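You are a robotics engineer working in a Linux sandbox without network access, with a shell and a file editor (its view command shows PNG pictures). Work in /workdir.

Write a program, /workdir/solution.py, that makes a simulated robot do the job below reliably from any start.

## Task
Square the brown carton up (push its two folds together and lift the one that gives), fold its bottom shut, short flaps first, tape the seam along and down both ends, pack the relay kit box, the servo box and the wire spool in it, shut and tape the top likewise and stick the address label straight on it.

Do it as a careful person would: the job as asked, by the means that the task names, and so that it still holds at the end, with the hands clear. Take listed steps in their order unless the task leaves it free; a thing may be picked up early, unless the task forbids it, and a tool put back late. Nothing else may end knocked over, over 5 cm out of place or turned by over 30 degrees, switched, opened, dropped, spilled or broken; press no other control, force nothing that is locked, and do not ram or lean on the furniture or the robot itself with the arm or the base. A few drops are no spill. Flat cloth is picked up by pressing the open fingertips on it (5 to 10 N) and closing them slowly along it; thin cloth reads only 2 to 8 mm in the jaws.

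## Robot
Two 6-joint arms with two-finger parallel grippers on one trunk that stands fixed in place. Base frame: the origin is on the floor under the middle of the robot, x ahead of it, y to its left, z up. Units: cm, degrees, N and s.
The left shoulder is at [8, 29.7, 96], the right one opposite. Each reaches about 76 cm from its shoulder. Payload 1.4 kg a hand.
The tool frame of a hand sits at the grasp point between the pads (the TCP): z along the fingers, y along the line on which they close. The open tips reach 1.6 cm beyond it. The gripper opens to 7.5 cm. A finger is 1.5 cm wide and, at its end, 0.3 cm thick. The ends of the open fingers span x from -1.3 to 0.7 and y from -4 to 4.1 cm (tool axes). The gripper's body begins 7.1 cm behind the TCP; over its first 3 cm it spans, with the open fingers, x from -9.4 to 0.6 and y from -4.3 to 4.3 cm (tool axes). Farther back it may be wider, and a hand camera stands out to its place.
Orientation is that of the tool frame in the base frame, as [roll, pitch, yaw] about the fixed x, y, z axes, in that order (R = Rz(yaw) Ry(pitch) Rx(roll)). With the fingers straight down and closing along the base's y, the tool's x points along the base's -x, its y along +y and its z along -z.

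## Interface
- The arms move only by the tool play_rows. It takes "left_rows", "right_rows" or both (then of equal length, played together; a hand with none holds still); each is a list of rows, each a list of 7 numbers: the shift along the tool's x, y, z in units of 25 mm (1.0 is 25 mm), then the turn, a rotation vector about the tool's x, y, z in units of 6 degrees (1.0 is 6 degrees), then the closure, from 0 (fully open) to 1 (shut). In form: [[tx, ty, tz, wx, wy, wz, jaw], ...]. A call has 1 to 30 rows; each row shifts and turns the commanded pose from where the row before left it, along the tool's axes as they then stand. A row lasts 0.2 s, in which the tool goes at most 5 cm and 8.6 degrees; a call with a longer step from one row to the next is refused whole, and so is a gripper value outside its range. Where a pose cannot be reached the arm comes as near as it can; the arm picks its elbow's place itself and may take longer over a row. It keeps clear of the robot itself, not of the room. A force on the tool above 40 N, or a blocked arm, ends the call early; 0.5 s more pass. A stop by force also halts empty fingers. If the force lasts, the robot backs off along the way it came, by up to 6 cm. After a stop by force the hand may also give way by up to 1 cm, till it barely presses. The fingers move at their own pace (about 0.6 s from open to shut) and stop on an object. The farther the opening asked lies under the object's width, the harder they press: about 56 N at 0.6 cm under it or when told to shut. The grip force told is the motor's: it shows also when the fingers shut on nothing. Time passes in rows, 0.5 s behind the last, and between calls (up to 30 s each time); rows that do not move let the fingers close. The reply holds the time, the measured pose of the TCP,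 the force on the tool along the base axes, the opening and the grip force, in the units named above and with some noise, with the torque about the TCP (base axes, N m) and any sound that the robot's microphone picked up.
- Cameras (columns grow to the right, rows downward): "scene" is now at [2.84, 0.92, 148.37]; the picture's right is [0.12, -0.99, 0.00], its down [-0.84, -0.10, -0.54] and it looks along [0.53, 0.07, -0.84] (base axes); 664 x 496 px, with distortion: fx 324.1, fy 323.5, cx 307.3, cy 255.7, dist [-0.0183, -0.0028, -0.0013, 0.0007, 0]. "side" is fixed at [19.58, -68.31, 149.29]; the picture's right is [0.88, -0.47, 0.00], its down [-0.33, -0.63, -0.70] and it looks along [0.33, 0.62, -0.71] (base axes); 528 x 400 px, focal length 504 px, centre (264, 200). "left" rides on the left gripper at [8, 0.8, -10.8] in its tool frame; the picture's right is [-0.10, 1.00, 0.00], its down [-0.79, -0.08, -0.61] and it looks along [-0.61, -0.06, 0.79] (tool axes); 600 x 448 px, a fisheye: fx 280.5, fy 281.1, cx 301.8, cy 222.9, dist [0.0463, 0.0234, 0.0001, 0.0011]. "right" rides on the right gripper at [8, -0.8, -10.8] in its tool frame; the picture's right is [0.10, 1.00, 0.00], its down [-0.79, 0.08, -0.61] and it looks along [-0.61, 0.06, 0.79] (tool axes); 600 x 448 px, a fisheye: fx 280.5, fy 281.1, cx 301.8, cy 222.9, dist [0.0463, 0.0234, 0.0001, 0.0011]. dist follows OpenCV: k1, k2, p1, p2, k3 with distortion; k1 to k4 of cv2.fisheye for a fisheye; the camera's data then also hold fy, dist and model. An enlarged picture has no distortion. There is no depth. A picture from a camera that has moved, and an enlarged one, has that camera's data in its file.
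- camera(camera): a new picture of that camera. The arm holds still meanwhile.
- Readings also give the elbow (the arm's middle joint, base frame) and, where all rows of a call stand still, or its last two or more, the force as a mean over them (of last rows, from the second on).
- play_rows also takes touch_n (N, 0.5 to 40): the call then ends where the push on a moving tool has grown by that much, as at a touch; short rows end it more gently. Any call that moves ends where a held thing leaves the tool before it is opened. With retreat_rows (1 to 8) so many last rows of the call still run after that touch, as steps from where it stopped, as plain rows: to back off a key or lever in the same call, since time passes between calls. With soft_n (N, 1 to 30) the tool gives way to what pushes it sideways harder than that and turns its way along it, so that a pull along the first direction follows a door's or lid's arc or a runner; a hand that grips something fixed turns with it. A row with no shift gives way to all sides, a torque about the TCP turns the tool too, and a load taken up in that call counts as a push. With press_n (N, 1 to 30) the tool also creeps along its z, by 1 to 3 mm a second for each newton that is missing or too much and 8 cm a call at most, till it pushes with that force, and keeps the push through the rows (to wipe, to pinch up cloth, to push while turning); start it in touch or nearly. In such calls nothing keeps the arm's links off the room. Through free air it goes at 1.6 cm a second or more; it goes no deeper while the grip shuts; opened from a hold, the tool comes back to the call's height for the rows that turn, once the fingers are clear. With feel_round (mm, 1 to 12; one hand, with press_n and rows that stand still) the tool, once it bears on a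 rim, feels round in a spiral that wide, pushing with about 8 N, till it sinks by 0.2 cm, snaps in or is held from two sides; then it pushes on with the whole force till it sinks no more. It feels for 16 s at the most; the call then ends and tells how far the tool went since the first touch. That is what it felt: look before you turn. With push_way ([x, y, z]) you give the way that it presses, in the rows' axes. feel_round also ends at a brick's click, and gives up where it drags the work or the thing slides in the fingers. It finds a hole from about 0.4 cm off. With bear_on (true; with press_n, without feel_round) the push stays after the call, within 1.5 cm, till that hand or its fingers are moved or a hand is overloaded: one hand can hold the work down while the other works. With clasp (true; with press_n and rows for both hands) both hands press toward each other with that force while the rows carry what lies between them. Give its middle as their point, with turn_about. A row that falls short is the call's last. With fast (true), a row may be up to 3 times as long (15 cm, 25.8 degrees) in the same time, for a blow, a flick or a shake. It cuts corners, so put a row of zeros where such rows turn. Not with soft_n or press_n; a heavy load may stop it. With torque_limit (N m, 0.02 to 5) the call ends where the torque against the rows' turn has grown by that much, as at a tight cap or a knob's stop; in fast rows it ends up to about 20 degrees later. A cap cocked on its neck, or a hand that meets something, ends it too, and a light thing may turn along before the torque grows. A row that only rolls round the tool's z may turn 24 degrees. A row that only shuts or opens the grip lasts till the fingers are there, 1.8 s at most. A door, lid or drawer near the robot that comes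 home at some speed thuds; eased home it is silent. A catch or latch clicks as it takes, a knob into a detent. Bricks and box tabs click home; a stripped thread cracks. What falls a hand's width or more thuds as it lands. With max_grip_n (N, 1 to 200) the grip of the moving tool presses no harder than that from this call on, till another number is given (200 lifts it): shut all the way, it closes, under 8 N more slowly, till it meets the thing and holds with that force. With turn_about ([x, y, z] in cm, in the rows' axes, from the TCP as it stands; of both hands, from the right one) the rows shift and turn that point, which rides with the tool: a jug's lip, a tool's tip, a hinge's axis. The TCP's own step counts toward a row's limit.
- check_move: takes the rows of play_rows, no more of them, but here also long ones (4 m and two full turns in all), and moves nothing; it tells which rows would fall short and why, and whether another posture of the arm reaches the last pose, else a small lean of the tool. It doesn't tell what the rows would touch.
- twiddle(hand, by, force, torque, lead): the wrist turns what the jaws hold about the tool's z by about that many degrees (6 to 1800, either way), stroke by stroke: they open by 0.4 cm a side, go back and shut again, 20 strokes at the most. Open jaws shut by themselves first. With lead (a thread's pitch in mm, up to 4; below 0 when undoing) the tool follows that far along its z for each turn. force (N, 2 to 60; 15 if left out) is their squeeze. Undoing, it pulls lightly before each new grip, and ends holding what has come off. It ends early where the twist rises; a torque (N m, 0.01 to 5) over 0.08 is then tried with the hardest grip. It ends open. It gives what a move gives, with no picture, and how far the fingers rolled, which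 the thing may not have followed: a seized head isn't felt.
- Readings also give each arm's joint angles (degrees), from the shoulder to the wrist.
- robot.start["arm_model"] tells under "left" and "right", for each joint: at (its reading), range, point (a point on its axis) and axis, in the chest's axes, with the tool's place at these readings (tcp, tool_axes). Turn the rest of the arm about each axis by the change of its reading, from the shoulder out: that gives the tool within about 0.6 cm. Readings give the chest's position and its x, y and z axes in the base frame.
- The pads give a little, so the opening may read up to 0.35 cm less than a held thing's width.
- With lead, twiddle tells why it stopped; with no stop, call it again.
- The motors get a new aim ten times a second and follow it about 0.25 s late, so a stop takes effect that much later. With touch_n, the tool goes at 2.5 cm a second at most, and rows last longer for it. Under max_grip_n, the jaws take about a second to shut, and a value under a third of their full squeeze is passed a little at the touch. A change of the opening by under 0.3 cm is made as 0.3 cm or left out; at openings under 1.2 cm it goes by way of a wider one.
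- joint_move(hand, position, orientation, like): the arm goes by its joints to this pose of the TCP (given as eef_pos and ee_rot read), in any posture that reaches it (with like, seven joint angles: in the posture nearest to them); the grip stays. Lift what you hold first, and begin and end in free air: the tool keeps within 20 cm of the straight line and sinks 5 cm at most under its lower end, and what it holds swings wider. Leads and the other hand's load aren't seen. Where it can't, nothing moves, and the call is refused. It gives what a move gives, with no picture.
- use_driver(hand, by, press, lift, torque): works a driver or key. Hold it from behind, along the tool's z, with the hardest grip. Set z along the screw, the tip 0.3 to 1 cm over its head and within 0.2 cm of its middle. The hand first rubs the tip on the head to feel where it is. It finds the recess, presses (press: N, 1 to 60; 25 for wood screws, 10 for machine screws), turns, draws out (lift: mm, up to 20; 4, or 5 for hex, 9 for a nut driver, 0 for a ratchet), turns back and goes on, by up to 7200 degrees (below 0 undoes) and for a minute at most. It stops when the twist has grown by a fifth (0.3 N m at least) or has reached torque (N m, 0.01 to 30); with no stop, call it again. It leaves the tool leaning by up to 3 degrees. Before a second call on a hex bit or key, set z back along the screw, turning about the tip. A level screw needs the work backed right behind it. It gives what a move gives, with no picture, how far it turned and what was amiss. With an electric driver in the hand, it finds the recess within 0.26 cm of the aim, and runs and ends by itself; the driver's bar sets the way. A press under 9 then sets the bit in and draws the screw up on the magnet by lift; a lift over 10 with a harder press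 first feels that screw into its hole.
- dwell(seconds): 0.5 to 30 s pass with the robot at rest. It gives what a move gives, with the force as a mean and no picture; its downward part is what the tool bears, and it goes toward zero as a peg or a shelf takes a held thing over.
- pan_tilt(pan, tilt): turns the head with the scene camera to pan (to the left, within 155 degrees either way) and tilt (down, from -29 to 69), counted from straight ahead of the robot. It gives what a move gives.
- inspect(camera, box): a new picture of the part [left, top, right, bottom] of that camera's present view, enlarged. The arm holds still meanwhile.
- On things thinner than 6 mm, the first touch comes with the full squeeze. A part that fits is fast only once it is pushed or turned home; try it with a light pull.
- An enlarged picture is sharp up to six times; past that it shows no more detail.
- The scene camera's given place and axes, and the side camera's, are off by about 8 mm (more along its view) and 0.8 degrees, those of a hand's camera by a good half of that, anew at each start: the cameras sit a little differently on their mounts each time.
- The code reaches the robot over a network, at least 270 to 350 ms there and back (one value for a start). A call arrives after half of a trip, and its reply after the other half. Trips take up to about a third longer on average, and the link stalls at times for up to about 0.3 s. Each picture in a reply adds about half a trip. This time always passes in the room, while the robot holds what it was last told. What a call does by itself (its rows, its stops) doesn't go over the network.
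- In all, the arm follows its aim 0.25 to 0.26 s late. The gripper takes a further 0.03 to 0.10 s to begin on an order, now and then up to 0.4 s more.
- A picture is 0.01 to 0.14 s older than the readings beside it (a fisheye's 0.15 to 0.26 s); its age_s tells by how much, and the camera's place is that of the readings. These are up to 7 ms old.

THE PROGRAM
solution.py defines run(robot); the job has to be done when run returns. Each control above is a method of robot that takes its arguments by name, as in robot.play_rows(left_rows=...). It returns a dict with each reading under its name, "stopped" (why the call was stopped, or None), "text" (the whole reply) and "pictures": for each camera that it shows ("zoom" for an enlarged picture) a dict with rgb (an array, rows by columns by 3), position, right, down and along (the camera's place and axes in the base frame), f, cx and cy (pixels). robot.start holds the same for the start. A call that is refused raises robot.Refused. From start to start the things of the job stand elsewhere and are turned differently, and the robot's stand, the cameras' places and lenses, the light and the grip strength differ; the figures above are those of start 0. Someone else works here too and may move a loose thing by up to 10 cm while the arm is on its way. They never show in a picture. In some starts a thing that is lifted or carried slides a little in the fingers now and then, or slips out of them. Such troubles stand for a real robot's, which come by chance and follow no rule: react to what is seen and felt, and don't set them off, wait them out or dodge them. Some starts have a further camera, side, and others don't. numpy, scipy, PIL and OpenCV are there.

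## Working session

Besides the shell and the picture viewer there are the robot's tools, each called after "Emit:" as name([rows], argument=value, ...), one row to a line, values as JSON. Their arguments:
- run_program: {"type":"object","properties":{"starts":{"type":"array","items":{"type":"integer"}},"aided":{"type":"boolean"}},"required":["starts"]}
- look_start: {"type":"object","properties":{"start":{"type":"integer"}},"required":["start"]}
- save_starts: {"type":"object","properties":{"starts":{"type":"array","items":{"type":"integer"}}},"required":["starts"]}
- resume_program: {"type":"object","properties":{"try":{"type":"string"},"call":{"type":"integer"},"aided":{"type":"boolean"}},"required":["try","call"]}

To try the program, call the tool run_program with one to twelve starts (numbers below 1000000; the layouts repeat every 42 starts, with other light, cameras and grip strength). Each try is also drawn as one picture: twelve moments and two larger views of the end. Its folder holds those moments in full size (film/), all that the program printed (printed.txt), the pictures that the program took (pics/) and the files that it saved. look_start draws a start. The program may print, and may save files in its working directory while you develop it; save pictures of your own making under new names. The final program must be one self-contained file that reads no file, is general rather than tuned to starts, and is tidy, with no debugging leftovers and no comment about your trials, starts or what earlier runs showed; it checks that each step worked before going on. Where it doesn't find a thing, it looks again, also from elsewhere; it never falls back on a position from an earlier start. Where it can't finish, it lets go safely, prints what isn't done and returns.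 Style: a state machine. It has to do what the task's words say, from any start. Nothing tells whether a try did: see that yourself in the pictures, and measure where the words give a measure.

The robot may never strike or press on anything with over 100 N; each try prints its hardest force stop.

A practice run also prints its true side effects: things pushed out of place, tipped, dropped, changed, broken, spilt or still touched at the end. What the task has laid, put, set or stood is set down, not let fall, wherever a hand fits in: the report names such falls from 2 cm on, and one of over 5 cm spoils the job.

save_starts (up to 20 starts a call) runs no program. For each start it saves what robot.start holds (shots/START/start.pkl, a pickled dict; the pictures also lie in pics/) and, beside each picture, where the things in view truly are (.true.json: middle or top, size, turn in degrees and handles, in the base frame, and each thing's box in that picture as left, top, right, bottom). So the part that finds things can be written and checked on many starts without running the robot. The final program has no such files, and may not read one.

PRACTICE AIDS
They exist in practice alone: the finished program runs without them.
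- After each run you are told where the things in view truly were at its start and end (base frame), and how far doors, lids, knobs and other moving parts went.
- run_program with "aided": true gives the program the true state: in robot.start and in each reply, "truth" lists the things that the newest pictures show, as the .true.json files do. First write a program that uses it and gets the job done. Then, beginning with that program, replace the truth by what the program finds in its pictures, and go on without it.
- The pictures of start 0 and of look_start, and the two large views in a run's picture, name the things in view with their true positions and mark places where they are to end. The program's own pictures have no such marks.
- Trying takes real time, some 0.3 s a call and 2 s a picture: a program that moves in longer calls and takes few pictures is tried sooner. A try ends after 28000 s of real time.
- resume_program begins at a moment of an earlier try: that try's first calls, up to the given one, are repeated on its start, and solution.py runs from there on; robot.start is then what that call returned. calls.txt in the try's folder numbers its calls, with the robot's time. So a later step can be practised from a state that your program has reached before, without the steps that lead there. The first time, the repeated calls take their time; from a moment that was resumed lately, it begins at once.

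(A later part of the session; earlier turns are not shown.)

```bash
cd /workdir; cat src/h_plans.py src/h_tools.py
```

```text
# ---------------------------------------------------------------- planning the work on the carton

FLAP_BITE = 1.7                                         # the grasp point lies so far inside a flap's edge
PINCH_OPEN, PINCH_SHUT, PINCH_DEPTH = 7.2, 2.1, 3.0
WIDEST_CORNER = 135


def apply(R, v):
    return (R @ v[..., None])[..., 0]


def stations(room, carton, ideal, spread=30):
    """Free places for the carton, those nearest to the ideal one first."""
    x, y, off = grid(np.arange(29, 66, 3), np.arange(-36, 37, 3), np.arange(-spread, spread + 1, 10))
    course = ideal[2] + off + np.round(0.5 * (np.degrees(np.arctan2(y, x)) - heading(ideal)))
    points = carton.but(place=vec(0, 0, 0)).frame()[::3] @ np.swapaxes(rz(course), 1, 2) + np.stack([x, y, 0 * x], -1)[:, None]
    free = np.minimum(gap(np.insert(points, 3, 0, axis=-1), room.boxes()[1:] + [PLATE]), 3 * room.on_table(points).min(-1) + 4)
    cost = np.hypot(x - ideal[0], y - ideal[1]) / 4 + np.abs(off) / 10 + np.maximum(6 - free, 0) / 2
    return [carton.but(place=vec(x[k], y[k], course[k])) for k in np.argsort(cost)[:300] if free[k] > 1.5]


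def first_good(candidates, plan, good=1.0, patience=40):
    """The first candidate whose plan scores well, or else the best of those tried, with its plan."""
    best = None, None
    for count, candidate in enumerate(candidates):
        made = plan(candidate)
        if made and (not best[1] or made.score > best[1].score):
            best = candidate, made
        if best[1] and best[1].score >= good * (1 - count / patience):
            break
    return best


def fold_arc(flat, tip, angles):
    """The way of a fingertip that lifts the fold which gives, from where it touches."""
    angles = np.array(angles, float)[:, None]
    return tip[..., None, :] + (WIDTH + 0.2) * ((cos(angles) - 1) * flat.R[:, 0] + np.maximum(sin(angles) - 0.035, 0) * Z)


def plan_squaring(room, flat):
    """The left fingertip stands behind one fold while the right one pushes the other and lifts it."""
    if room.room_round(flat.but(corner=105)) < 0.5:
        return None
    courses = []
    for hand, tilts, best_tilt in ((LEFT, (21, 27, 33), 33), (RIGHT, (8, 14), 8)):
        s = SIGN[hand]
        off, tilt, lean = grid((-3, -1.5, 0, 1.5, 3), tilts, range(0, 61, 10))
        R = (rz(flat.place[2] + 90) @ rx(-s * tilt) @ ry(-lean) @ DOWN)[:, None]
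        tip = placed(np.stack([0 * off - s * (LENGTH + WIDTH + 2.8) / 2, off, 0 * off + 0.2], -1), flat.place)
        way = tip[:, None] + 0 * fold_arc(flat, tip, [0] * 5) if hand == LEFT else fold_arc(flat, tip, (0, 30, 60, 85, 110))
        cost = np.abs(off) / 10 + np.abs(tilt - best_tilt) / 15 + np.abs(lean - 30) / 100
        courses.append(Courses(hand, way - R @ TIP, R, cost).clear(room.boxes()[1:]).clear(room.boxes()[:1], part=BEYOND_FINGERS))
    return best_pair(*courses, count=4)


def plan_drag(room, flat, goal):
    """Two fingertips press on the flat carton and slide it."""
    course = [flat.toward(goal, share) for share in np.linspace(0, 1, 4)]
    if not room.lets_through(course):
        return None
    pairs = []
    for swing in (0, -25, 25):
        line = heading(flat.centre) / 2 + swing - (goal.place[2] - flat.place[2]) / 2
        courses = []
        for hand in HANDS:
            tips = np.array([c.centre + 9 * SIGN[hand] * rz(line + c.place[2] - flat.place[2]) @ Y for c in course])
            tips[:, 2] = TABLE + 1
            yaw, pitch = grid(range(-90, 91, 15), range(40, 91, 10))
            R = pointing(yaw, pitch)[:, None]
            courses.append(Courses(hand, tips - R @ TIP, R, (90 - pitch) / 100).clear(room.boxes(), part=BEYOND_FINGERS))
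        pairs.append(best_pair(*courses, count=8))
    return top(pairs)


def flap_courses(room, hand, carton, course, wall, lift, cost=0.0):
    """Ways to hold a flap while the carton goes through a course; the first and last poses are clear of the flap."""
    off, lean, flip = grid(np.arange(-4.5, 4.6, 1.5) * (1.5 if wall in LONG else 1), range(-75, 76, 15), (0, 180))
    course = [carton] + course + course[-1:]
    axes = np.array([c.axes[4 + wall] for c in course])
    p = np.array([c.middles[4 + wall] for c in course]) + (FLAP / 2 - FLAP_BITE) * axes[..., 2]
    p[0], p[-1] = (p[0] + p[1]) / 2 + 4.5 * axes[0, :, 2], p[-1] + 4.3 * axes[-1, :, 2]
    p[2:-2, 2] += lift
    axes[0] = axes[1]
    courses = Courses(hand, p + off[:, None, None] * axes[..., 0], axes @ (ry(lean) @ DOWN @ rz(flip))[:, None],
                      cost + np.abs(lean) / 150 + np.abs(off) / 20, 3.5)
    for step in (1, len(course) // 2, -2):
        courses.clear(course[step].panels([4 + wall]), [step], BEYOND_FINGERS)
        courses.clear(course[step].panels(set(range(12)) - {4 + wall}), [step], slack=0.3)
    return courses.clear(room.boxes())


def plan_carry(room, carton, goal):
    """One hand takes the carton by an open flap and turns, tips or slides it to the goal.

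    A lying carton is taken by its upper flap, which bends up to meet the slanting hand."""
    shares = np.linspace(0, 1, 7)
    course = [carton.toward(goal, share) for share in shares]
    if not room.lets_through(course):
        return None
    if carton.tilt == 0:
        walls = [wall for wall in WALLS if carton.flaps[wall] < 30]
        return top((flap_courses(room, hand, carton, course, wall, 0.2).best() for hand in HANDS for wall in walls), goal)
    plans = []
    for bend in (20, 30, 40):
        bent = [c.folded([2], -bend * (1 - share)) for c, share in zip(course, shares)]
        plans += [flap_courses(room, hand, carton, bent, 2, 0.4, bend / 60).best() for hand in HANDS]
    return top(plans, goal)


def plan_shear(room, carton, corner):
    """The hands hold opposite flaps and shear the tube to the given corner and back to square."""
    pairs = []
    for share in (0.5, 0, 1):
        corners = np.r_[np.linspace(carton.corner, corner, 5), (corner + 90) / 2, 90]
        course = [carton.but(corner=c, place=carton.place - share * (c - carton.corner) * Z) for c in corners]
        if room.lets_through(course):
            pairs += [best_pair(flap_courses(room, LEFT, carton, course, wall, 0.1),
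                                flap_courses(room, RIGHT, carton, course, (wall + 2) % 4, 0.1), 12, course[-1])
                      for wall in WALLS if carton.outward(wall)[1] > -0.3]
    return top(pairs)


def flap_arc(carton, wall, angles, radius):
    """Points on the outside of a flap at the given angles."""
    angles, out = np.array(angles, float)[:, None], carton.outward(wall)
    return carton.hinges[4 + wall] + radius * (cos(angles) * Z - sin(angles) * out) + 0.5 * (cos(angles) * out + sin(angles) * Z)


def facing_walls(carton, walls):
    """For each hand the wall that lies on its side."""
    order = sorted(walls, key=lambda wall: -(carton.outward(wall) @ rz(heading(carton.centre) / 2))[1])
    return dict(zip(HANDS, order))


def plan_short(room, carton):
    """Each open hand folds a short flap in with one finger, then pinches it against its wall."""
    courses = []
    for hand, wall in facing_walls(carton, SHORT).items():
        off, lean, slant, flip = grid(np.arange(-4, 4.1, 1), range(-30, 31, 5), (0, 20, 40), (0, 180))
        frame, out, hinge = carton.axes[wall], carton.outward(wall), carton.hinges[4 + wall]
        pinch = hinge - ((PINCH_OPEN + PINCH_SHUT) / 2 - BOARD) * out
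        inner = np.vstack([flap_arc(carton, wall, (-25, 10, 50, 90), 5.5), pinch - PINCH_DEPTH * Z, pinch + 3 * Z])
        R = frame @ rx(-slant[:, None] * vec(1, 1, 0.8, 0.3, 0, 0.3)) @ (ry(lean) @ DOWN @ rz(flip))[:, None]
        outer = R[..., 1] * np.sign(R[..., 1] @ out)[..., None]
        p = inner + PINCH_OPEN / 2 * outer - R @ TIP + off[:, None, None] * frame[:, 0]
        cost = np.abs(off) / 20 + np.abs(lean) / 100 + slant / 200
        courses.append(Courses(hand, p, R, cost, PINCH_OPEN).clear(carton.panels([0, 2, 4, 6]), weight=1.5).clear(room.boxes()))
    return best_pair(*courses, count=10)


LONG_ANGLES, LONG_RADIUS = (-30, 0, 25, 50, 75, 90), 6.0


def plan_long(room, carton):
    """Each closed hand folds a long flap down; the last pose stands against the wall below that flap."""
    courses = []
    for hand, wall in facing_walls(carton, LONG).items():
        yaw, pitch, roll = grid(range(-180, 180, 15), range(30, 91, 10), range(-105, 106, 15))
        R = pointing(yaw, pitch, roll)[:, None]
        tips = np.vstack([flap_arc(carton, wall, LONG_ANGLES, LONG_RADIUS), flap_arc(carton, wall, [0], -0.3)])
        one = Courses(hand, tips - R @ TIP, R, np.abs(roll) / 500 + 1 + R[:, 0, :, 2] @ unit(carton.outward(wall) + Z))
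        for step, angle in ((1, 0), (3, 50), (5, 90), (6, 0)):
            flap = carton.folded(LONG, angle).panels([4 + wall])
            one.clear(flap, [step], FINGERS, 3, 0.35).clear(flap, [step], BEYOND_FINGERS)
        beyond = Box(carton.centre - 11.5 * carton.outward(wall), [30, 10, 40], carton.R)
        courses.append(one.clear([beyond] + room.boxes() + carton.panels(WALLS), part=BEYOND_FINGERS))
    return best_pair(*courses, count=6)


def plan_clasp(room, carton, goal):
    """The fingertips clasp the short walls and carry the carton; the first and last poses stand off the walls."""
    course = [carton.toward(goal, share) for share in np.linspace(0, 1, 7)]
    if not room.lets_through(course):
        return None
    course = course[:1] * 2 + course + course[-1:] * 2
    frames, lift = np.array([c.R for c in course]), np.r_[0, 0, [1.5] * 7, 0, 0][:, None] * Z
    courses = []
    for hand, wall in facing_walls(carton, SHORT).items():
        side = 2 - wall
        swing, slant, roll = grid(range(-180, 180, 15), (25, 35, 45, 55), range(-180, 180, 30))
        R = frames @ (rx(swing) @ pointing(90 + 90 * side, slant, roll))[:, None]
        off = side * (LENGTH / 2 + BOARD + np.r_[3, np.zeros(9), 3])
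        p = np.array([c.at(x, 0, -1) for c, x in zip(course, off)]) + lift - R @ TIP
        one = Courses(hand, p, R, slant / 200).clear(room.boxes())
        for step in (1, 5, 9):
            one.clear([course[step].hull()], [step], BEYOND_FINGERS, slack=0.5)
        courses.append(one)
    return best_pair(*courses, count=6, goal=goal)


def plan_move(room, carton, goal):
    """Moves the standing carton by an open flap, or clasped when it has none."""
    return (plan_carry if carton.flaps[:4].min() < 30 else plan_clasp)(room, carton, goal)


def weakest(main, *others):
    """The main plan, scored by the worst of it and of the others, which are only made when needed."""
    for other in others:
        other = main and other()
        main = other and main._replace(score=min(main.score, other.score))
    return main


# ---------------------------------------------------------------- planning the work with the gun, the goods and the label

Grip = namedtuple('Grip', 'at R')                       # the tool's pose in the axes of the thing that it holds
WORK_GRIP = Grip(vec(2.9, 0, -0.2), pointing(180, 110))
ROLLER, GUN_MIDDLE, GUN_WEIGHT = vec(23.2, -4.57, 0), vec(12.1, 0.7, 0), 4.2
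GUN_BALLS = np.array([(x, 0, 0, 2) for x in (-4.5, -1.5)] + [(12.9 + 3 * cos(a), 1.45 + 3 * sin(a), 0, 2.9) for a in range(0, 360, 60)]
                     + [(19.4, -2.4, 0, 2.6), (23.2, -4.6, 1.5, 1.3), (23.2, -4.6, -1.5, 1.3)])
FAR_WALL, FIRST_STRETCH, NEAR_WALL, CUTTING = 92, 78, 27, 56        # how steeply the gun points down
TAPE_DOWN = 5.5                                         # how far the roller runs down each end
GUN_COURSE = [(15.5, 5, FAR_WALL), (15.5, -TAPE_DOWN, FAR_WALL), (12, -TAPE_DOWN, FAR_WALL), (12, 1.2, FAR_WALL),
              (3, 1.2, FIRST_STRETCH), (-2, 1.2, 52), (-7, 1.2, NEAR_WALL), (-12.5, 1.2, NEAR_WALL),
              (-12, -TAPE_DOWN - 0.5, NEAR_WALL), (-12, -TAPE_DOWN - 0.5, CUTTING), (-16, -1, CUTTING), (-16, 6, CUTTING)]
SLOTS = {'relay kit box': (1.8, 4.1), 'servo box': (3.2, 4.3), SPOOL: (3.6, 3.8)}
FLOOR, LET_GO = 2 * BOARD, 0.9
LABEL_BITE, LABEL_SIDE = 1.7, 2.8
LABEL_BALLS = np.array([(x, y, z, 2.5) for x in (-2, 2) for y, z in ((0, 4), (-1, 7), (-3, 10))])
LAYING = [(-1.8, 10, 22), (-1.8, 6, 22), (-3, 4, 24), (-3.7, 2, 26), (-3.95, 0.3, 28), (-3.95, 0.9, 28), (-8, 1.5, 28), (-12, 6, 28)]


def in_tool(grip, points):
    """Points or balls of a held thing in the tool's axes."""
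    return np.concatenate([(points[..., :3] - grip.at) @ grip.R, points[..., 3:]], -1)


def gun_grasp(place, grip, lift=0.0):
    return placed(grip.at + (GUN_HEIGHT + lift) * Z, place), rz(place[2]) @ grip.R


def backed(pose, distance):
    return pose[0] - distance * pose[1][..., 2], pose[1]


def laden(pose, grip, share=1.0):
    """The pose to command while the right hand bears a share of the gun's weight."""
    return pressing(RIGHT, pose, share * GUN_WEIGHT * Z, in_tool(grip, GUN_MIDDLE))


def one_course(hand, poses, cost=0.0, opening=0.0, load=()):
    return Courses(hand, np.array([[p for p, _ in poses]]), np.array([[R for _, R in poses]]), cost, opening, load)


def plan_gun_grasp(room, carton, place, grip):
    grasp = gun_grasp(place, grip)
    poses = [backed(grasp, 7), grasp, gun_grasp(place, grip, 7)]
    return one_course(RIGHT, poses, opening=6).clear(room.boxes('gun') + [carton.hull()], part=BEYOND_FINGERS).best()


def plan_gun_move(room, carton, place, goal):
    """The right hand takes the lying gun, with its camera toward the tail, and lays it down elsewhere."""
    goal = vec(*goal[:2], place[2] + wrap(goal[2] - place[2]))
    boxes, plans = room.boxes('gun') + [carton.hull()], []
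    for pitch in (90, 80, 70, 60, 50):
        grip = Grip(vec(2.6, 0, -0.3), pointing(0, pitch))
        carried = [gun_grasp(place + share * (goal - place), grip, 3) for share in np.linspace(0, 1, 5)]
        ends = gun_grasp(place, grip), gun_grasp(goal, grip)
        course = one_course(RIGHT, [backed(ends[0], 7), ends[0], *carried, ends[1], backed(ends[1], 7)],
                            (90 - pitch) / 80, 6, in_tool(grip, GUN_BALLS))
        plan = course.clear(boxes[1:], slice(1, -1)).best()
        plans.append(plan and plan._replace(goal=grip))
    return top(plans)


def plan_gun_parking(room, carton):
    """Where the gun is to lie so that the hand can take it the way it is used, and how it gets there."""
    place = room.places['gun']
    roll = placed(ROLL, place)[:2]
    x, y, angle = grid((0, -5, -10, -15), (0, 5, -5, -10), np.r_[20:111:10, -20:-111:-10])
    goals = [np.r_[roll + (x[k], y[k]) - (rz(place[2] + angle[k]) @ ROLL)[:2], place[2] + angle[k]]
             for k in np.argsort(np.hypot(x, y) * 8 + np.abs(angle) + 40 * (angle < 0))]

    def plan(goal):
        grasp = room.on_table(placed(ROLL, goal)) > 5 and plan_gun_grasp(room, carton, goal, WORK_GRIP)
        return weakest(grasp, lambda: plan_gun_move(room, carton, place, goal))

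    return first_good(goals, plan, 1.5, 200)[0]


def gun_pose(carton, x, y, z, steepness, roller=ROLLER):
    """The tool's pose with the gun's roller at a point counted from the middle of the carton's top."""
    R = carton.R @ ry(steepness) @ rx(90) @ WORK_GRIP.R
    return carton.on_top(x, y, z) - R @ in_tool(WORK_GRIP, roller), R


def plan_tape(room, carton):
    """The gun's course over the seam; the left hand first straddles the seam, then holds the carton at its side."""
    shut, boxes = carton.folded(WALLS, 90), room.boxes('gun')
    gun = one_course(RIGHT, [gun_pose(shut, x, 0, z, e) for x, z, e in GUN_COURSE], 0, 2.2, in_tool(WORK_GRIP, GUN_BALLS))
    gun = gun.clear(boxes).best()
    if not gun:
        return None
    x, yaw, pitch = grid((-6.3, -7), range(15, 46, 5), range(25, 61, 5))
    R = (shut.R @ pointing(-yaw, pitch))[:, None]
    tips = shut.on_top(0, 0) + x[:, None, None] * shut.R[:, 0] + vec(7, 3, 0.3)[:, None] * Z
    straddle = Courses(LEFT, tips - R @ TIP, R, yaw / 150 + np.abs(pitch - 35) / 100, 7.5)
    straddle.clear(carton.folded(LONG, 50).panels([4, 6]), [0], BEYOND_FINGERS, slack=0.5)
    x, yaw, pitch, roll = grid((-6, -3, 0), range(40, 91, 10), range(20, 51, 5), range(-60, 1, 20))
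    R = (shut.R @ pointing(-yaw, pitch, roll))[:, None]
    tips = shut.on_top(0, 6) + x[:, None, None] * shut.R[:, 0] + vec(3, 0.3)[:, None] * Z
    aside = Courses(LEFT, tips - R @ TIP, R, np.abs(pitch - 35) / 100)
    holds = []
    for courses, others in ((straddle, gun.balls[:5]), (aside, gun.balls[4:])):
        plans = courses.clear(boxes + [shut.hull()], part=BEYOND_FINGERS).ranked(40)
        apart = [ball_gap(plan.balls[-1], others).min() for plan in plans]
        holds.append(top(plan._replace(score=min(plan.score, room)) for plan, room in zip(plans, apart) if room > 0))
    if all(holds):
        return Plan(min(gun.score, *[hold.score for hold in holds]), {LEFT: holds[0].poses[LEFT] + holds[1].poses[LEFT], **gun.poses})


def item_balls(name):
    half = ITEMS[name][1]
    if name == SPOOL:
        return np.array([(1.1 * cos(a), 1.1 * sin(a), 0, 1.6) for a in range(0, 360, 60)])
    return np.c_[CUBE[::2] * (half - half[2]) * vec(1, 1, 0), [half[2]] * 4]


def packed_boxes(carton):
    return [Box(carton.at(*place[:2], FLOOR - DEPTH / 2 + ITEMS[name][1][2]), ITEMS[name][1], carton.R @ rz(place[2]))
            for name, place in carton.contents.items()]


def item_grip(name, lean, spin=0, off=0.0):
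    return Grip(rz(spin) @ vec(-off, 0, ITEMS[name][1][2] - 0.3), rz(spin) @ ry(lean) @ DOWN)


def grip_width(name, grip):
    return 2 * np.abs(grip.R[:, 1]) @ ITEMS[name][1]


def plan_pick(room, carton, name, hand, grip, place=None, tilts=(0, -10, 10)):
    """From above a thing down to it and up again; a hand that is a little tilted rights the thing as it grips."""
    place = room.places[name] if place is None else place
    yaw, tilt = grid(range(0, 360, 15) if name == SPOOL else place[2] + vec(0, 180), tilts)
    R = (rz(yaw) @ grip.R @ rx(tilt))[:, None]
    p = placed((ITEMS[name][1][2] + vec(0, 0, 5)[:, None]) * Z, place) + (rz(yaw) @ grip.at)[:, None] - vec(5, 0, 0)[:, None] * R[..., 2]
    boxes = room.boxes(name) + (carton.panels() if carton else [])
    courses = Courses(hand, p, R, np.abs(tilt) / 15, 7.5)
    return courses.clear(boxes[1:], weight=1.5).clear(boxes[:1], part=BEYOND_FINGERS).best()


def plan_put(room, carton, name, hand, grip):
    """From above the carton down to a free slot on its floor; the goal is that slot.

    The hand leans back, so that its camera passes the flaps, and tilts off the wall, which its finger may nudge."""
    half = ITEMS[name][1]
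    end, side, entry, tilt, nod, drop = (a[:, None] for a in grid((1, -1), (1, -1), (-16, -8, 0, 8, 16), (0, 7, 14), (0, 7, 14), (0, 0.6, 1.1)))
    x, y = end * SLOTS[name][0], side * SLOTS[name][1]
    slant = entry + (side * tilt - entry) * vec(0, 0.2, 0.4, 0.7, 1, 1)
    turned = carton.R @ rx(slant) @ rz(90 + 90 * end) @ ry(nod)
    low = vec(DEPTH + FLAP + 2, 15, 12, 9, 5, FLOOR) + drop * vec(0, 0, 0, 0, 0, 1) - DEPTH / 2
    local = np.stack([x + end * vec(0.8, 0.8, 0.8, 0.5, 0, 0), y * vec(0, 0, 0, 0.1, 1, 1) + sin(slant) * vec(4, 4, 6, 6, 0, 0),
                      low + np.abs(turned[..., 2, :]) @ half], -1)
    cost = nod / 40 + drop / 4 + np.abs(tilt - 12) / 30 + np.abs(entry - side * tilt) / 200
    courses = Courses(hand, carton.centre + local @ carton.R.T + turned @ grip.at, turned @ grip.R,
                      cost[:, 0], 2 * half[1] + LET_GO, in_tool(grip, item_balls(name)))
    courses.clear(carton.panels(range(8), 6), slice(4)).clear(carton.panels([1, 3, 5, 7], 6), slice(4, 6), slack=1.2)
    courses.clear(carton.panels([0, 2, 4, 6], 6), slice(4, 6), slack=2.4)
    plan = courses.clear(packed_boxes(carton), [5], weight=2).clear(room.boxes(name)[1:]).best(1.5)
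    return plan and plan._replace(goal=np.r_[x[plan.number], y[plan.number], 0])


def packing_picks(room, carton, name, hand):
    """The picks whose grips may do for packing; their goals are those grips."""
    grips = [item_grip(name, lean, 0, SLOTS[SPOOL][0] - SLOTS[name][0]) for lean in (20, 15, 10, 5, 0)]
    picks = [top([plan_pick(room, carton, name, hand, grip)], grip) for grip in grips]
    return [pick for pick in picks if pick and pick.score > 0.6]


def plan_item(room, carton, name, hand):
    """The pick whose grip suits the putting down best."""
    return top(weakest(pick, lambda: plan_put(room, carton, name, hand, pick.goal)) for pick in packing_picks(room, carton, name, hand))


def plan_shift(room, carton, name, packer):
    """Takes a thing by any grip to a spot where it lies better for packing; the goal is that grip and that spot."""
    grips = [item_grip(name, lean, spin) for lean in range(-50, 31, 10) for spin in ((0, 90) if name == 'servo box' else (0,))]
    picks = [top([plan_pick(room, carton, name, hand, grip)], grip) for hand in HANDS for grip in grips]
    picks = sorted(filter(None, picks), key=lambda pick: grip_width(name, pick.goal) / 2 - pick.score - pick.goal.R[2, 0])[:4]
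    radius, bearing, yaw = grid(range(26, 46, 4), range(-100, 101, 8), (90, 60, 120, 30, 150, 0))
    spots = np.c_[shoulder_base(packer)[:2] + radius[:, None] * rz(bearing)[:, :2, 0], bearing + yaw]
    balls = np.c_[spots[:, :2], TABLE + 2 + 0 * yaw, 5 + 0 * yaw]
    free = np.minimum(gap(balls[:, None], room.boxes(name)[1:] + [carton.hull(), PLATE]), room.on_table(balls[:, :3]) - 4)
    cost = np.abs(radius - 35) / 4 + np.abs(yaw - 90) / 40 - np.minimum(free, 6)
    cost += np.linalg.norm(spots[:, :2] - room.places[name][:2], axis=1) / 10

    def plan(spot):
        again = plan_pick(room, carton, name, packer, item_grip(name, 10), spot, [0])
        return again and top(top([weakest(pick, lambda: again, lambda: plan_pick(room, carton, name, *pick.poses, pick.goal, spot, [0]))],
                                 (pick.goal, spot)) for pick in picks)

    return picks and first_good([spots[k] for k in np.argsort(cost) if free[k] > 0.5], plan, min(1.2, picks[0].score), 150)[1]


def plan_peel(room, carton, roll):
    """The left hand takes the label by its free end and lifts it off the feeder."""
    place, pitch = room.places['label'], vec(22, 27, 32, 17)
    R = pointing(place[2], pitch, roll)[:, None]
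    way = np.array([(-5.5, 0, 1.5), (-2.7, 0, 0), (0, 0, 0), (-1, 0, 1), (-4, 0, 4), (-7, 0, 9)])
    tips = placed(way + vec(LABEL_BITE - LABEL[0], 0, FEED_HEIGHT - 0.2), place)
    courses = Courses(LEFT, tips - R @ TIP, R, np.abs(pitch - 22) / 30, 5)
    return courses.clear(room.boxes() + [carton.hull()], part=BEYOND_FINGERS).best()


def plan_stick(room, carton, roll):
    """The left hand lays the label along the carton's top, where the right fingertip pins it."""
    boxes, plans = room.boxes() + [carton.hull()], []
    yaw, pitch = grid(range(-30, 121, 15), range(35, 81, 15))
    R = pointing(yaw, pitch)[:, None]
    for y in (LABEL_SIDE, -LABEL_SIDE):
        lay = one_course(LEFT, [tip_at(carton.on_top(x, y, z), carton.R @ pointing(0, slope, roll)) for x, z, slope in LAYING], 0, 1.2)
        tips = np.array([carton.on_top(4, y, z) for z in (5, 5, 5, 5, 4, 0.3, 0.3, 5)])
        pin = Courses(RIGHT, tips - R @ TIP, R, (80 - pitch) / 200)
        plans.append(best_pair(*[courses.clear(boxes, part=BEYOND_FINGERS) for courses in (lay, pin)], 12))
    return top(plans)


def plan_label(room, carton):
    """The peeling whose grip suits the sticking best; the goal is the hand's roll."""
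    return top(top([weakest(plan_peel(room, carton, roll), lambda: plan_stick(room, carton, roll))], roll) for roll in (90, -90))
```

```bash
cd /workdir; cat src/j_worker.py src/l_run.py; cat dev/harness.py; cat tools/build.py
```

```text
# ---------------------------------------------------------------- what all steps share

RAISED = vec(0, -10, 60, 35, 90, 0)                     # joint angles that leave the table in view
FINDERS = {'gun': find_gun, 'label': find_label, **{name: lambda shot, name=name: find_item(shot, name) for name in ITEMS}}
Held = namedtuple('Held', 'name grip place')            # the place is where it can be set down


class Worker:
    """Looks at the carton and the things, moves the carton, and takes up and sets down things."""

    def __init__(self, robot):
        self.robot, self.room, self.carton, self.held = robot, Room(), None, {}
        self.arms = Arms(robot, lambda: self.room.boxes() + (self.carton.panels() if self.carton else []))
        self.eyes = Eyes(robot, self.arms)

    def raise_arms(self, *hands):
        goals = {hand: forward(hand, RAISED)[2:] for hand in hands or HANDS}
        far = {hand: goal for hand, goal in goals.items() if np.linalg.norm(goal[0] - self.arms.aim[hand][0]) > 3}
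        if far:
            self.arms.travel(far)
        for hand in goals:
            self.arms.resettle(hand)

    def look(self, *guesses):
        """Finds how the carton stands: close to a guess if it can, else by a search of the whole table."""
        guesses = guesses or (self.carton,)
        for attempt in range(4):
            centre = guesses[0].centre
            fit = CartonFit(self.eyes.close_up(centre, 24), centre)
            seen = max((fit.best(guess, () if guess.tilt else WALLS) for guess in guesses), key=fit.score)
            if fit.doubt(seen) < 0.2 and np.linalg.norm(seen.centre - centre) < 6:
                self.carton = seen
                return
            self.raise_arms()
            pan = heading(centre) + (0, 25, -25, 0)[attempt]
            guesses = (seen,) if fit.doubt(seen) < 0.2 else find_carton(self.eyes.turn_head(pan, 57), self.carton) or guesses
        raise Failed('the carton is not to be made out')

    def still_there(self):
        """Looks again when the hands have come near, as the carton may have been moved meanwhile."""
        before = self.carton
        fit = CartonFit(self.eyes.close_up(before.centre, 24), before.centre)
        seen = fit.best(before, rigid=True)
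        if np.abs(seen.points - before.points)[WALLS].max() > 1.3 and fit.score(seen) > fit.score(before) + 15:
            self.carton = seen
            raise Moved('the carton has been moved')

    def find(self, name):
        """Looks for a thing where it was last seen, then all round."""
        before = self.room.places[name]
        for pan in (None, heading(before), 0, 45, -45):
            if pan is not None:
                self.raise_arms()
                before = FINDERS[name](self.eyes.turn_head(pan, 57))
            if before is not None:
                middle = placed(ROLL * 0.7 if name == 'gun' else 3 * Z, before)
                place = FINDERS[name](self.eyes.close_up(middle, 19 if name == 'gun' else 14))
                if place is not None or pan is not None:
                    self.room.places[name] = before if place is None else place
                    return
        raise Failed('the %s is not to be seen' % name)

    def close_look(self, hand, name):
        """How far a thing lies from where it is thought to be, as the hand above it sees it."""
        self.eyes.from_hand(hand)
        return np.zeros(3)

    # -- moving the carton

    def approach(self, plan, jaw):
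        self.arms.travel({hand: poses[0] for hand, poses in plan.poses.items()}, jaw)
        self.still_there()

    def play(self, plan, steps, **options):
        return self.arms.follow([{hand: poses[k] for hand, poses in plan.poses.items()} for k in steps], **options)

    def by_flaps(self, plan, pause=None, seconds=0):
        """Takes hold of flaps, goes through the plan and lets go."""
        hands, count, before = list(plan.poses), len(next(iter(plan.poses.values()))), self.carton
        self.approach(plan, 0.5 if before.tilt == 0 else 0.07)
        self.play(plan, [1], step=1.2)
        held = self.arms.grip(hands, 1) > 0.1
        if held:
            self.play(plan, range(2, pause or count - 1), step=1.5)
            if pause:
                self.arms.wait(seconds)
                self.play(plan, range(pause, count - 1), step=1.5)
            self.carton = plan.goal
        self.arms.grip(hands, 0.55)
        self.play(plan, [-1 if held else 0], step=1.5)
        self.raise_arms(*hands)
        self.look()
        if not held:
            raise Failed('the flap was missed')

    def by_clasp(self, plan):
        """Carries the carton between the fingertips."""
        self.approach(plan, 1)
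        self.play(plan, [1], step=0.6)
        courses = [{hand: poses[k] for hand, poses in plan.poses.items()} for k in range(1, len(plan.poses[LEFT]) - 1)]
        force = 9 if self.carton.flaps[4:].min() > 80 or self.carton.flaps[:4].min() > 80 else 4
        self.arms.follow([{hand: pressing(hand, pose, force * unit(poses[OTHER[hand]][0] - pose[0])) for hand, pose in poses.items()}
                          for poses in courses], step=1)
        self.carton = plan.goal
        self.play(plan, [-2, -1], step=0.6)
        self.raise_arms()
        self.look()

    def bring(self, ideal, plan, good=1.0, spread=30):
        """Takes the standing carton to a place where `plan` can be done, if it isn't at one, and returns that plan."""
        for attempt in range(4):
            self.carton = self.carton.facing(ideal[2])
            made = plan(self.carton)
            if attempt == 3 or made and made.score >= good:
                break
            _, way = first_good(stations(self.room, self.carton, ideal, spread),
                                lambda goal: weakest(plan_move(self.room, self.carton, goal), lambda: plan(goal)), good + 0.4)
            if not way and not made:
                halfway = self.carton.toward(self.carton.but(place=ideal), 0.5)
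                _, way = first_good(stations(self.room, self.carton, halfway.place, 10), lambda goal: plan_move(self.room, self.carton, goal))
            if not way or made and made.score > way.score - 0.3:
                break
            (self.by_flaps if len(way.poses) == 1 else self.by_clasp)(way)
            good = min(good, way.score / 2)
        if not made:
            raise Failed('there is no room to work on the carton')
        return made

    # -- taking up and setting down

    def take_up(self, hand, name, grip, poses, width):
        """Goes down through the first two poses and shuts the jaws on a thing of that width."""
        arms = self.arms
        arms.travel({hand: poses[0]}, 0.2 if name == 'gun' else 0)
        off = self.close_look(hand, name)
        arms.line(hand, *[(p + off, R) for p, R in poses[:2]], step=1)
        if abs(arms.grip([hand], 1) - width) > 0.7:
            arms.grip([hand], 0)
            arms.line(hand, poses[0], step=1.5)
            raise Failed('the %s was missed' % name)
        self.held[hand] = Held(name, grip, self.room.places.pop(name))
        arms.load[hand] = in_tool(grip, GUN_BALLS + vec(0, 0, 0, 1.5) if name == 'gun' else item_balls(name))

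    def let_go(self, hand, opening):
        self.arms.grip([hand], max(0, 1 - opening / 7.5))
        self.arms.load[hand] = ()
        return self.held.pop(hand)

    def take_gun(self, grip):
        place = self.room.places['gun']
        grasp = gun_grasp(place, grip)
        self.take_up(RIGHT, 'gun', grip, [backed(grasp, 7), grasp], 2 * HANDLE[1])
        self.arms.line(RIGHT, laden(gun_grasp(place, grip, 3), grip), step=0.7)

    def lay_gun(self, place):
        """Lowers the gun from just above a place, until the table bears it, and lets go."""
        grip = self.held[RIGHT].grip
        self.arms.line(RIGHT, laden(gun_grasp(place, grip, 2.5), grip), step=1)
        self.arms.line(RIGHT, laden(gun_grasp(place, grip), grip, 0.5), gun_grasp(place, grip, -0.2), step=0.4)
        self.let_go(RIGHT, 6)
        self.room.places['gun'] = place
        self.arms.line(RIGHT, backed(gun_grasp(place, grip), 7), step=1.5)

    def move_gun(self, goal):
        plan = plan_gun_move(self.room, self.carton, self.room.places['gun'], goal)
        if not plan:
            raise Failed('there is no room to move the gun')
        self.take_gun(plan.goal)
        self.arms.line(RIGHT, *[laden(pose, plan.goal) for pose in plan.poses[RIGHT][2:-2]], step=1.2)
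        self.lay_gun(goal)
        self.raise_arms(RIGHT)
        self.find('gun')

    def set_down(self, hand, place=None):
        """Sets down what a hand holds, at a place or else where it was taken from."""
        name, grip, home = self.held[hand]
        place = home if place is None else place
        if name == 'gun':
            self.arms.travel({RIGHT: laden(gun_grasp(place, grip, 7), grip)})
            self.lay_gun(place)
        else:
            self.room.places[name] = place
            poses = plan_pick(self.room, self.carton, name, hand, grip).poses[hand]
            self.arms.travel({hand: poses[2]})
            self.arms.line(hand, poses[1], step=0.7)
            self.let_go(hand, 7.5)
            self.arms.line(hand, poses[0], step=1.5)

    def recover(self):
        """Sets down what the hands hold and takes them clear."""
        for hand in list(self.held):
            self.set_down(hand)
        self.raise_arms()
        if self.carton:
            self.look()


class Stroke:
    """Runs the gun's roller over the carton: x counts toward its far end and z from its top."""

    def __init__(self, arms, carton):
        self.arms, self.carton, self.roller, self.side, self.heard = arms, carton, ROLLER, 0.0, ''

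    def where(self):
        return (self.arms.point(RIGHT, in_tool(WORK_GRIP, self.roller)) - self.carton.on_top(0, 0)) @ self.carton.R

    def command(self, x, z, steepness, push=(0, 0)):
        pose = laden(gun_pose(self.carton, x, self.side, z, steepness, self.roller), WORK_GRIP)
        return pressing(RIGHT, pose, self.carton.R @ vec(push[0], 0, push[1]), in_tool(WORK_GRIP, self.roller))

    def go(self, x, z, steepness, push=(0, 0), step=0.5):
        """Goes there, pushing along x and z with so many newtons, and returns the x and z that it got to."""
        if not self.arms.line(RIGHT, self.command(x, z, steepness, push), step=step):
            raise Failed('the gun is held up')
        self.heard += ''.join(re.findall('heard:.*', self.arms.reply['text']))
        x, y, z = self.where()
        self.side = np.clip(self.side - 0.35 * y, -2, 2)
        return x, z

    def up_far_end(self):
        for push in (7, 10):
            self.go(15, -TAPE_DOWN, FAR_WALL, step=1)
            self.go(14, -TAPE_DOWN, FAR_WALL)
            x, _ = self.go(12, -TAPE_DOWN, FAR_WALL, (-push, 0))
            wall, _ = self.go(x, -1, FAR_WALL, (-push, 0))
            if 'rip' in self.heard:
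                break
        else:
            raise Failed('the tape does not stick')
        for height in np.arange(-0.6, 3, 0.4):
            x, z = self.go(wall, height, FAR_WALL, (min(1.5 * height - 3.5, -2.5), 0))
            if x < wall - 1.3:
                break
        _, z = self.go(min(x, wall - 2), z, FAR_WALL - 2, (0, -7))
        return self.along((7, 5, 3), (86, 82, FIRST_STRETCH), z)

    def along(self, places, slopes, z):
        """Rolls along the top, each step pressing anew from the height that it has found."""
        for x, steepness in zip(places, slopes):
            _, z = self.go(x, z, steepness, (0, -8), 0.7)
        return z

    def down_near_end(self, z):
        level = self.along(np.linspace(1, -7, 5), np.linspace(FIRST_STRETCH, NEAR_WALL, 6)[1:], z)
        for along in np.arange(-8, -16, -0.5):
            x, z = self.go(along, level, NEAR_WALL, (0, -8))
            if z < level - 0.8:
                break
        self.go(x, level - 2.6, NEAR_WALL)
        wall, _ = self.go(x, level - 2.8, NEAR_WALL, (7, 0))
        self.go(wall, level - 1.7 - TAPE_DOWN, NEAR_WALL, (7, 0))
        self.heard = ''
        for steepness in (40, 48, CUTTING, CUTTING + 8):
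            if 'snap' not in self.heard:
                self.go(wall, level - 1.7 - TAPE_DOWN, steepness, (5, 0))

    def away(self):
        for x, z, steepness in GUN_COURSE[-2:]:
            self.go(x, z, steepness, step=1)


STEP_BACK = {'tape': 'fetch_gun', 'put': 'pick', 'shift': 'pick'}      # where a failed state starts over, if not with itself
PATIENCE = 4                                            # failures allowed to a state


class Machine:
    """Runs the states, and after a failure brings the hands to safety and tries again."""

    def __init__(self, job):
        self.job, self.state, self.failures = job, 'survey', Counter()

    def step(self):
        try:
            self.state = getattr(self.job, self.state)()
        except (Failed, self.job.robot.Refused) as trouble:
            print('%s: %s' % (self.state, trouble))
            key = self.state, self.job.bottom_done
            self.failures[key] += 0.5 if isinstance(trouble, Moved) else 1
            if not isinstance(trouble, Moved):
                self.state = STEP_BACK.get(self.state, self.state)
                self.job.recover()
            if self.failures[key] >= PATIENCE:
                self.job.recover()
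                print('Not done: the step "%s" and those after it.' % key[0])
                self.state = None


def run(robot):
    machine = Machine(Job(robot))
    while machine.state:
        machine.step()


# ================================================================ DEV HARNESS (not part of the final program)
import os, glob, pickle, copyreg, time, traceback
np.set_printoptions(precision=1, suppress=True, linewidth=200, legacy='1.25')
def startno():
    m = re.search(r'start(\d+)', os.getcwd()); return int(m.group(1)) if m else 0
def sig(r): return np.r_[r['time_s'] / 5, r['left_eef_pos'], r['right_eef_pos'], r['left_grip_width'], r['right_grip_width']]
def dump(c): return c and (c.place, c.tilt, c.corner, c.flaps, c.contents)
def show(c): return '%s t%d c%.0f f%s' % (c.place, c.tilt, c.corner, c.flaps.round().astype(int))
class Spy:
    def __init__(s, robot): s.robot, s.start, s.Refused, s.n, s.truth, s.fresh, s.heard = robot, robot.start, robot.Refused, 0, {}, {}, []
    def __getattr__(s, name):
        def call(**k):
            s.n += 1; r = getattr(s.robot, name)(**k)
            if r.get('pictures'):
                s.fresh = {t['name']: t for t in r.get('truth') or []}; s.truth.update(s.fresh)
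                for kind, pic in r['pictures'].items(): s.job.log(kind, pic)
            if r.get('stopped') and 'touch' not in r['stopped'] and 'as was asked' not in r['stopped']: print('  STOP@%d' % s.n, r['stopped'][:110])
            if 'out of reach' in r['text'] or 'would meet' in r['text']: print('  SHORT@%d' % s.n, [l for l in r['text'].split('\n') if 'reach' in l or 'meet' in l][0][:140])
            s.heard += [l[7:] for l in r['text'].split('\n') if l.startswith('heard')]
            return r
        return call
NAMES = ['brown carton' + (' %s wall' % w if w != 'front' else '') for w in ('front', 'right', 'back', 'left')] + \
        ['brown carton %s %s flap' % (w, e) for e in ('bottom', 'top') for w in ('front', 'right', 'back', 'left')]
def true_carton(T, expected, flipped):
    have = [k for k in range(12) if NAMES[k] in T and 'centre' in T[NAMES[k]]]
    if len(have) < 2: return None
    P = np.array([T[NAMES[k]]['centre'] for k in have]); old = expected.other_end().flaps if flipped else expected.flaps
    fl = [T[NAMES[k]]['now'] if k in have else None for k in range(4, 12)]
    fl = [f if f is not None else (fl[(k + 2) % 4 + k // 4 * 4] or old[k]) for k, f in enumerate(fl)]
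    cs = [180 - T[n]['now'] if 'back' in n else T[n]['now'] for n in NAMES[1:4] if n in T]
    corner = cs[0] if cs else expected.corner
    best = None
    for tilt in (0, 90, -90, 180):
        M = Carton(vec(0, 0, 0), tilt, corner, fl).middles[have]; a, b = M - M.mean(0), P - P.mean(0)
        h = np.degrees(np.arctan2((a[:, 0] * b[:, 1] - a[:, 1] * b[:, 0]).sum(), (a[:, :2] * b[:, :2]).sum()))
        t = P.mean(0) - rz(h) @ M.mean(0); e = np.abs(M @ rz(h).T + [t[0], t[1], 0] - P).mean()
        if best is None or e < best[0]: best = (e, Carton(vec(t[0], t[1], h), tilt, corner, fl))
    c = best[1].other_end() if flipped else best[1]
    if best[0] > .3: print('   (truth misfit %.1f)' % best[0])
    if c.tilt == 0: return c.facing(expected.place[2])
    if c.tilt == -expected.tilt: c = Carton(c.place + vec(0, 0, 180), -c.tilt, c.corner, c.flaps[[2, 3, 0, 1, 6, 7, 4, 5]])
    return c.but(place=vec(*c.place[:2], expected.place[2] + wrap(c.place[2] - expected.place[2])))
class DevJob(Job):
    def log(s, kind, pic):
        pic = dict(pic); pic['rgb'] = cv2.imencode('.jpg', pic['rgb'], [1, 95])[1]
        with open('looks.pkl', 'ab') as f:
            pickle.dump(('hand' if kind in HANDS else kind, s.machine.state, pic, s.eyes.mount, s.eyes.grey, np.vstack([s.arms.balls(h) for h in HANDS]), dict(s.room.places),
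                         {h: s.arms.pose(h) for h in HANDS}, dump(s.carton), s.robot.fresh, dict(n=s.robot.n, cam=kind, aim=dict(s.arms.aim), opening={h: s.arms.opening(h) for h in HANDS}, bottom_done=s.bottom_done,
                         held={h: (v.name, tuple(v.grip), v.place) for h, v in s.held.items()})), f)
    def look(s, *guesses):
        before = s.carton
        Job.look(s, *guesses)
        t = true_carton(s.robot.fresh, s.carton, s.bottom_done)
        if VERBOSE and np.abs(before.points - s.carton.points).max() > .6: print('  see', show(s.carton), 'off', s.carton.place - before.place)
        if t is not None and np.abs(t.points - s.carton.points)[:4].max() > .8: print('  TRUE', show(t), 'seen', show(s.carton))
    def save(s):
        s.arms.play({LEFT: [s.arms.aim[LEFT]]})
        d = {k: v for k, v in s.__dict__.items() if k not in ('robot', 'arms', 'eyes', 'room', 'carton', 'held', 'machine')}
        v = s.eyes.view
        with open('state4.pkl', 'ab') as f:
            pickle.dump((sig(s.arms.reply), d, dump(s.carton), s.room.__dict__, (s.arms.aim, s.arms.jaw, s.arms.load, s.arms.astray), (s.eyes.mount, s.eyes.grey, v and v.picture), s.robot.n,
                         {h: (v.name, tuple(v.grip), v.place) for h, v in s.held.items()}, s.machine.state), f)
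    def restore(s):
        for f in sorted(glob.glob('/workdir/runs/*_start%d/state4.pkl' % startno()))[::-1]:
            with open(f, 'rb') as fh:
                while True:
                    try: e = pickle.load(fh)
                    except EOFError: break
                    if np.abs(e[0] - sig(s.robot.start)).max() < .5:
                        s.__dict__.update(e[1]); s.carton = e[2] and Carton(*e[2]); s.room.__dict__.update(e[3])
                        s.arms.aim, s.arms.jaw, s.arms.load, s.arms.astray = e[4]; s.eyes.mount, s.eyes.grey, pic = e[5]; s.eyes.view = pic and s.eyes._shot(pic); s.robot.n = e[6]
                        s.held = {h: Held(v[0], Grip(*v[1]), v[2]) for h, v in e[7].items()}; s.machine.state = e[8]
                        return True
        print('NO SAVED STATE')
def run(robot):
    spy = Spy(robot); spy.job = job = DevJob(spy); job.machine = m = Machine(job)
    if robot.start['time_s'] > 0: job.restore(); RESUMED(job)
    stop = lambda: STOP_AT in (m.state, (m.state, job.bottom_done))
    try:
        while m.state and not stop() and sum(m.failures.values()) <= MAX_FAILS:
            job.save(); print('%s @%d t=%d' % (m.state, spy.n, job.arms.reply['time_s']), *spy.heard); spy.heard.clear()
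            m.step()
    except Exception: print(traceback.format_exc()[-900:])
    job.save(); print('end %s @%d t=%d' % (m.state, spy.n, job.arms.reply['time_s']), *spy.heard)
    if QUIET: robot.pan_tilt(pan=150, tilt=-25)
VERBOSE, STOP_AT, MAX_FAILS, QUIET = True, 'never', 0.9, False
RESUMED = lambda job: None
"""build.py -> dev/prog.py;  build.py final -> solution.py;  build.py dev 'python code' -> solution.py with the harness"""
import glob,sys
s=''.join(open(f).read() for f in sorted(glob.glob('/workdir/src/*.py'))).rstrip()+'\n'
open('/workdir/dev/prog.py','w').write(s)
if sys.argv[1:2]==['final']: open('/workdir/solution.py','w').write(s)
if sys.argv[1:2]==['dev']: open('/workdir/solution.py','w').write(s+open('/workdir/dev/harness.py').read()+'\n'.join(open(a).read() if a.endswith('.py') else a for a in sys.argv[2:])+'\n')
print(len(s.split('\n')),'lines')
```

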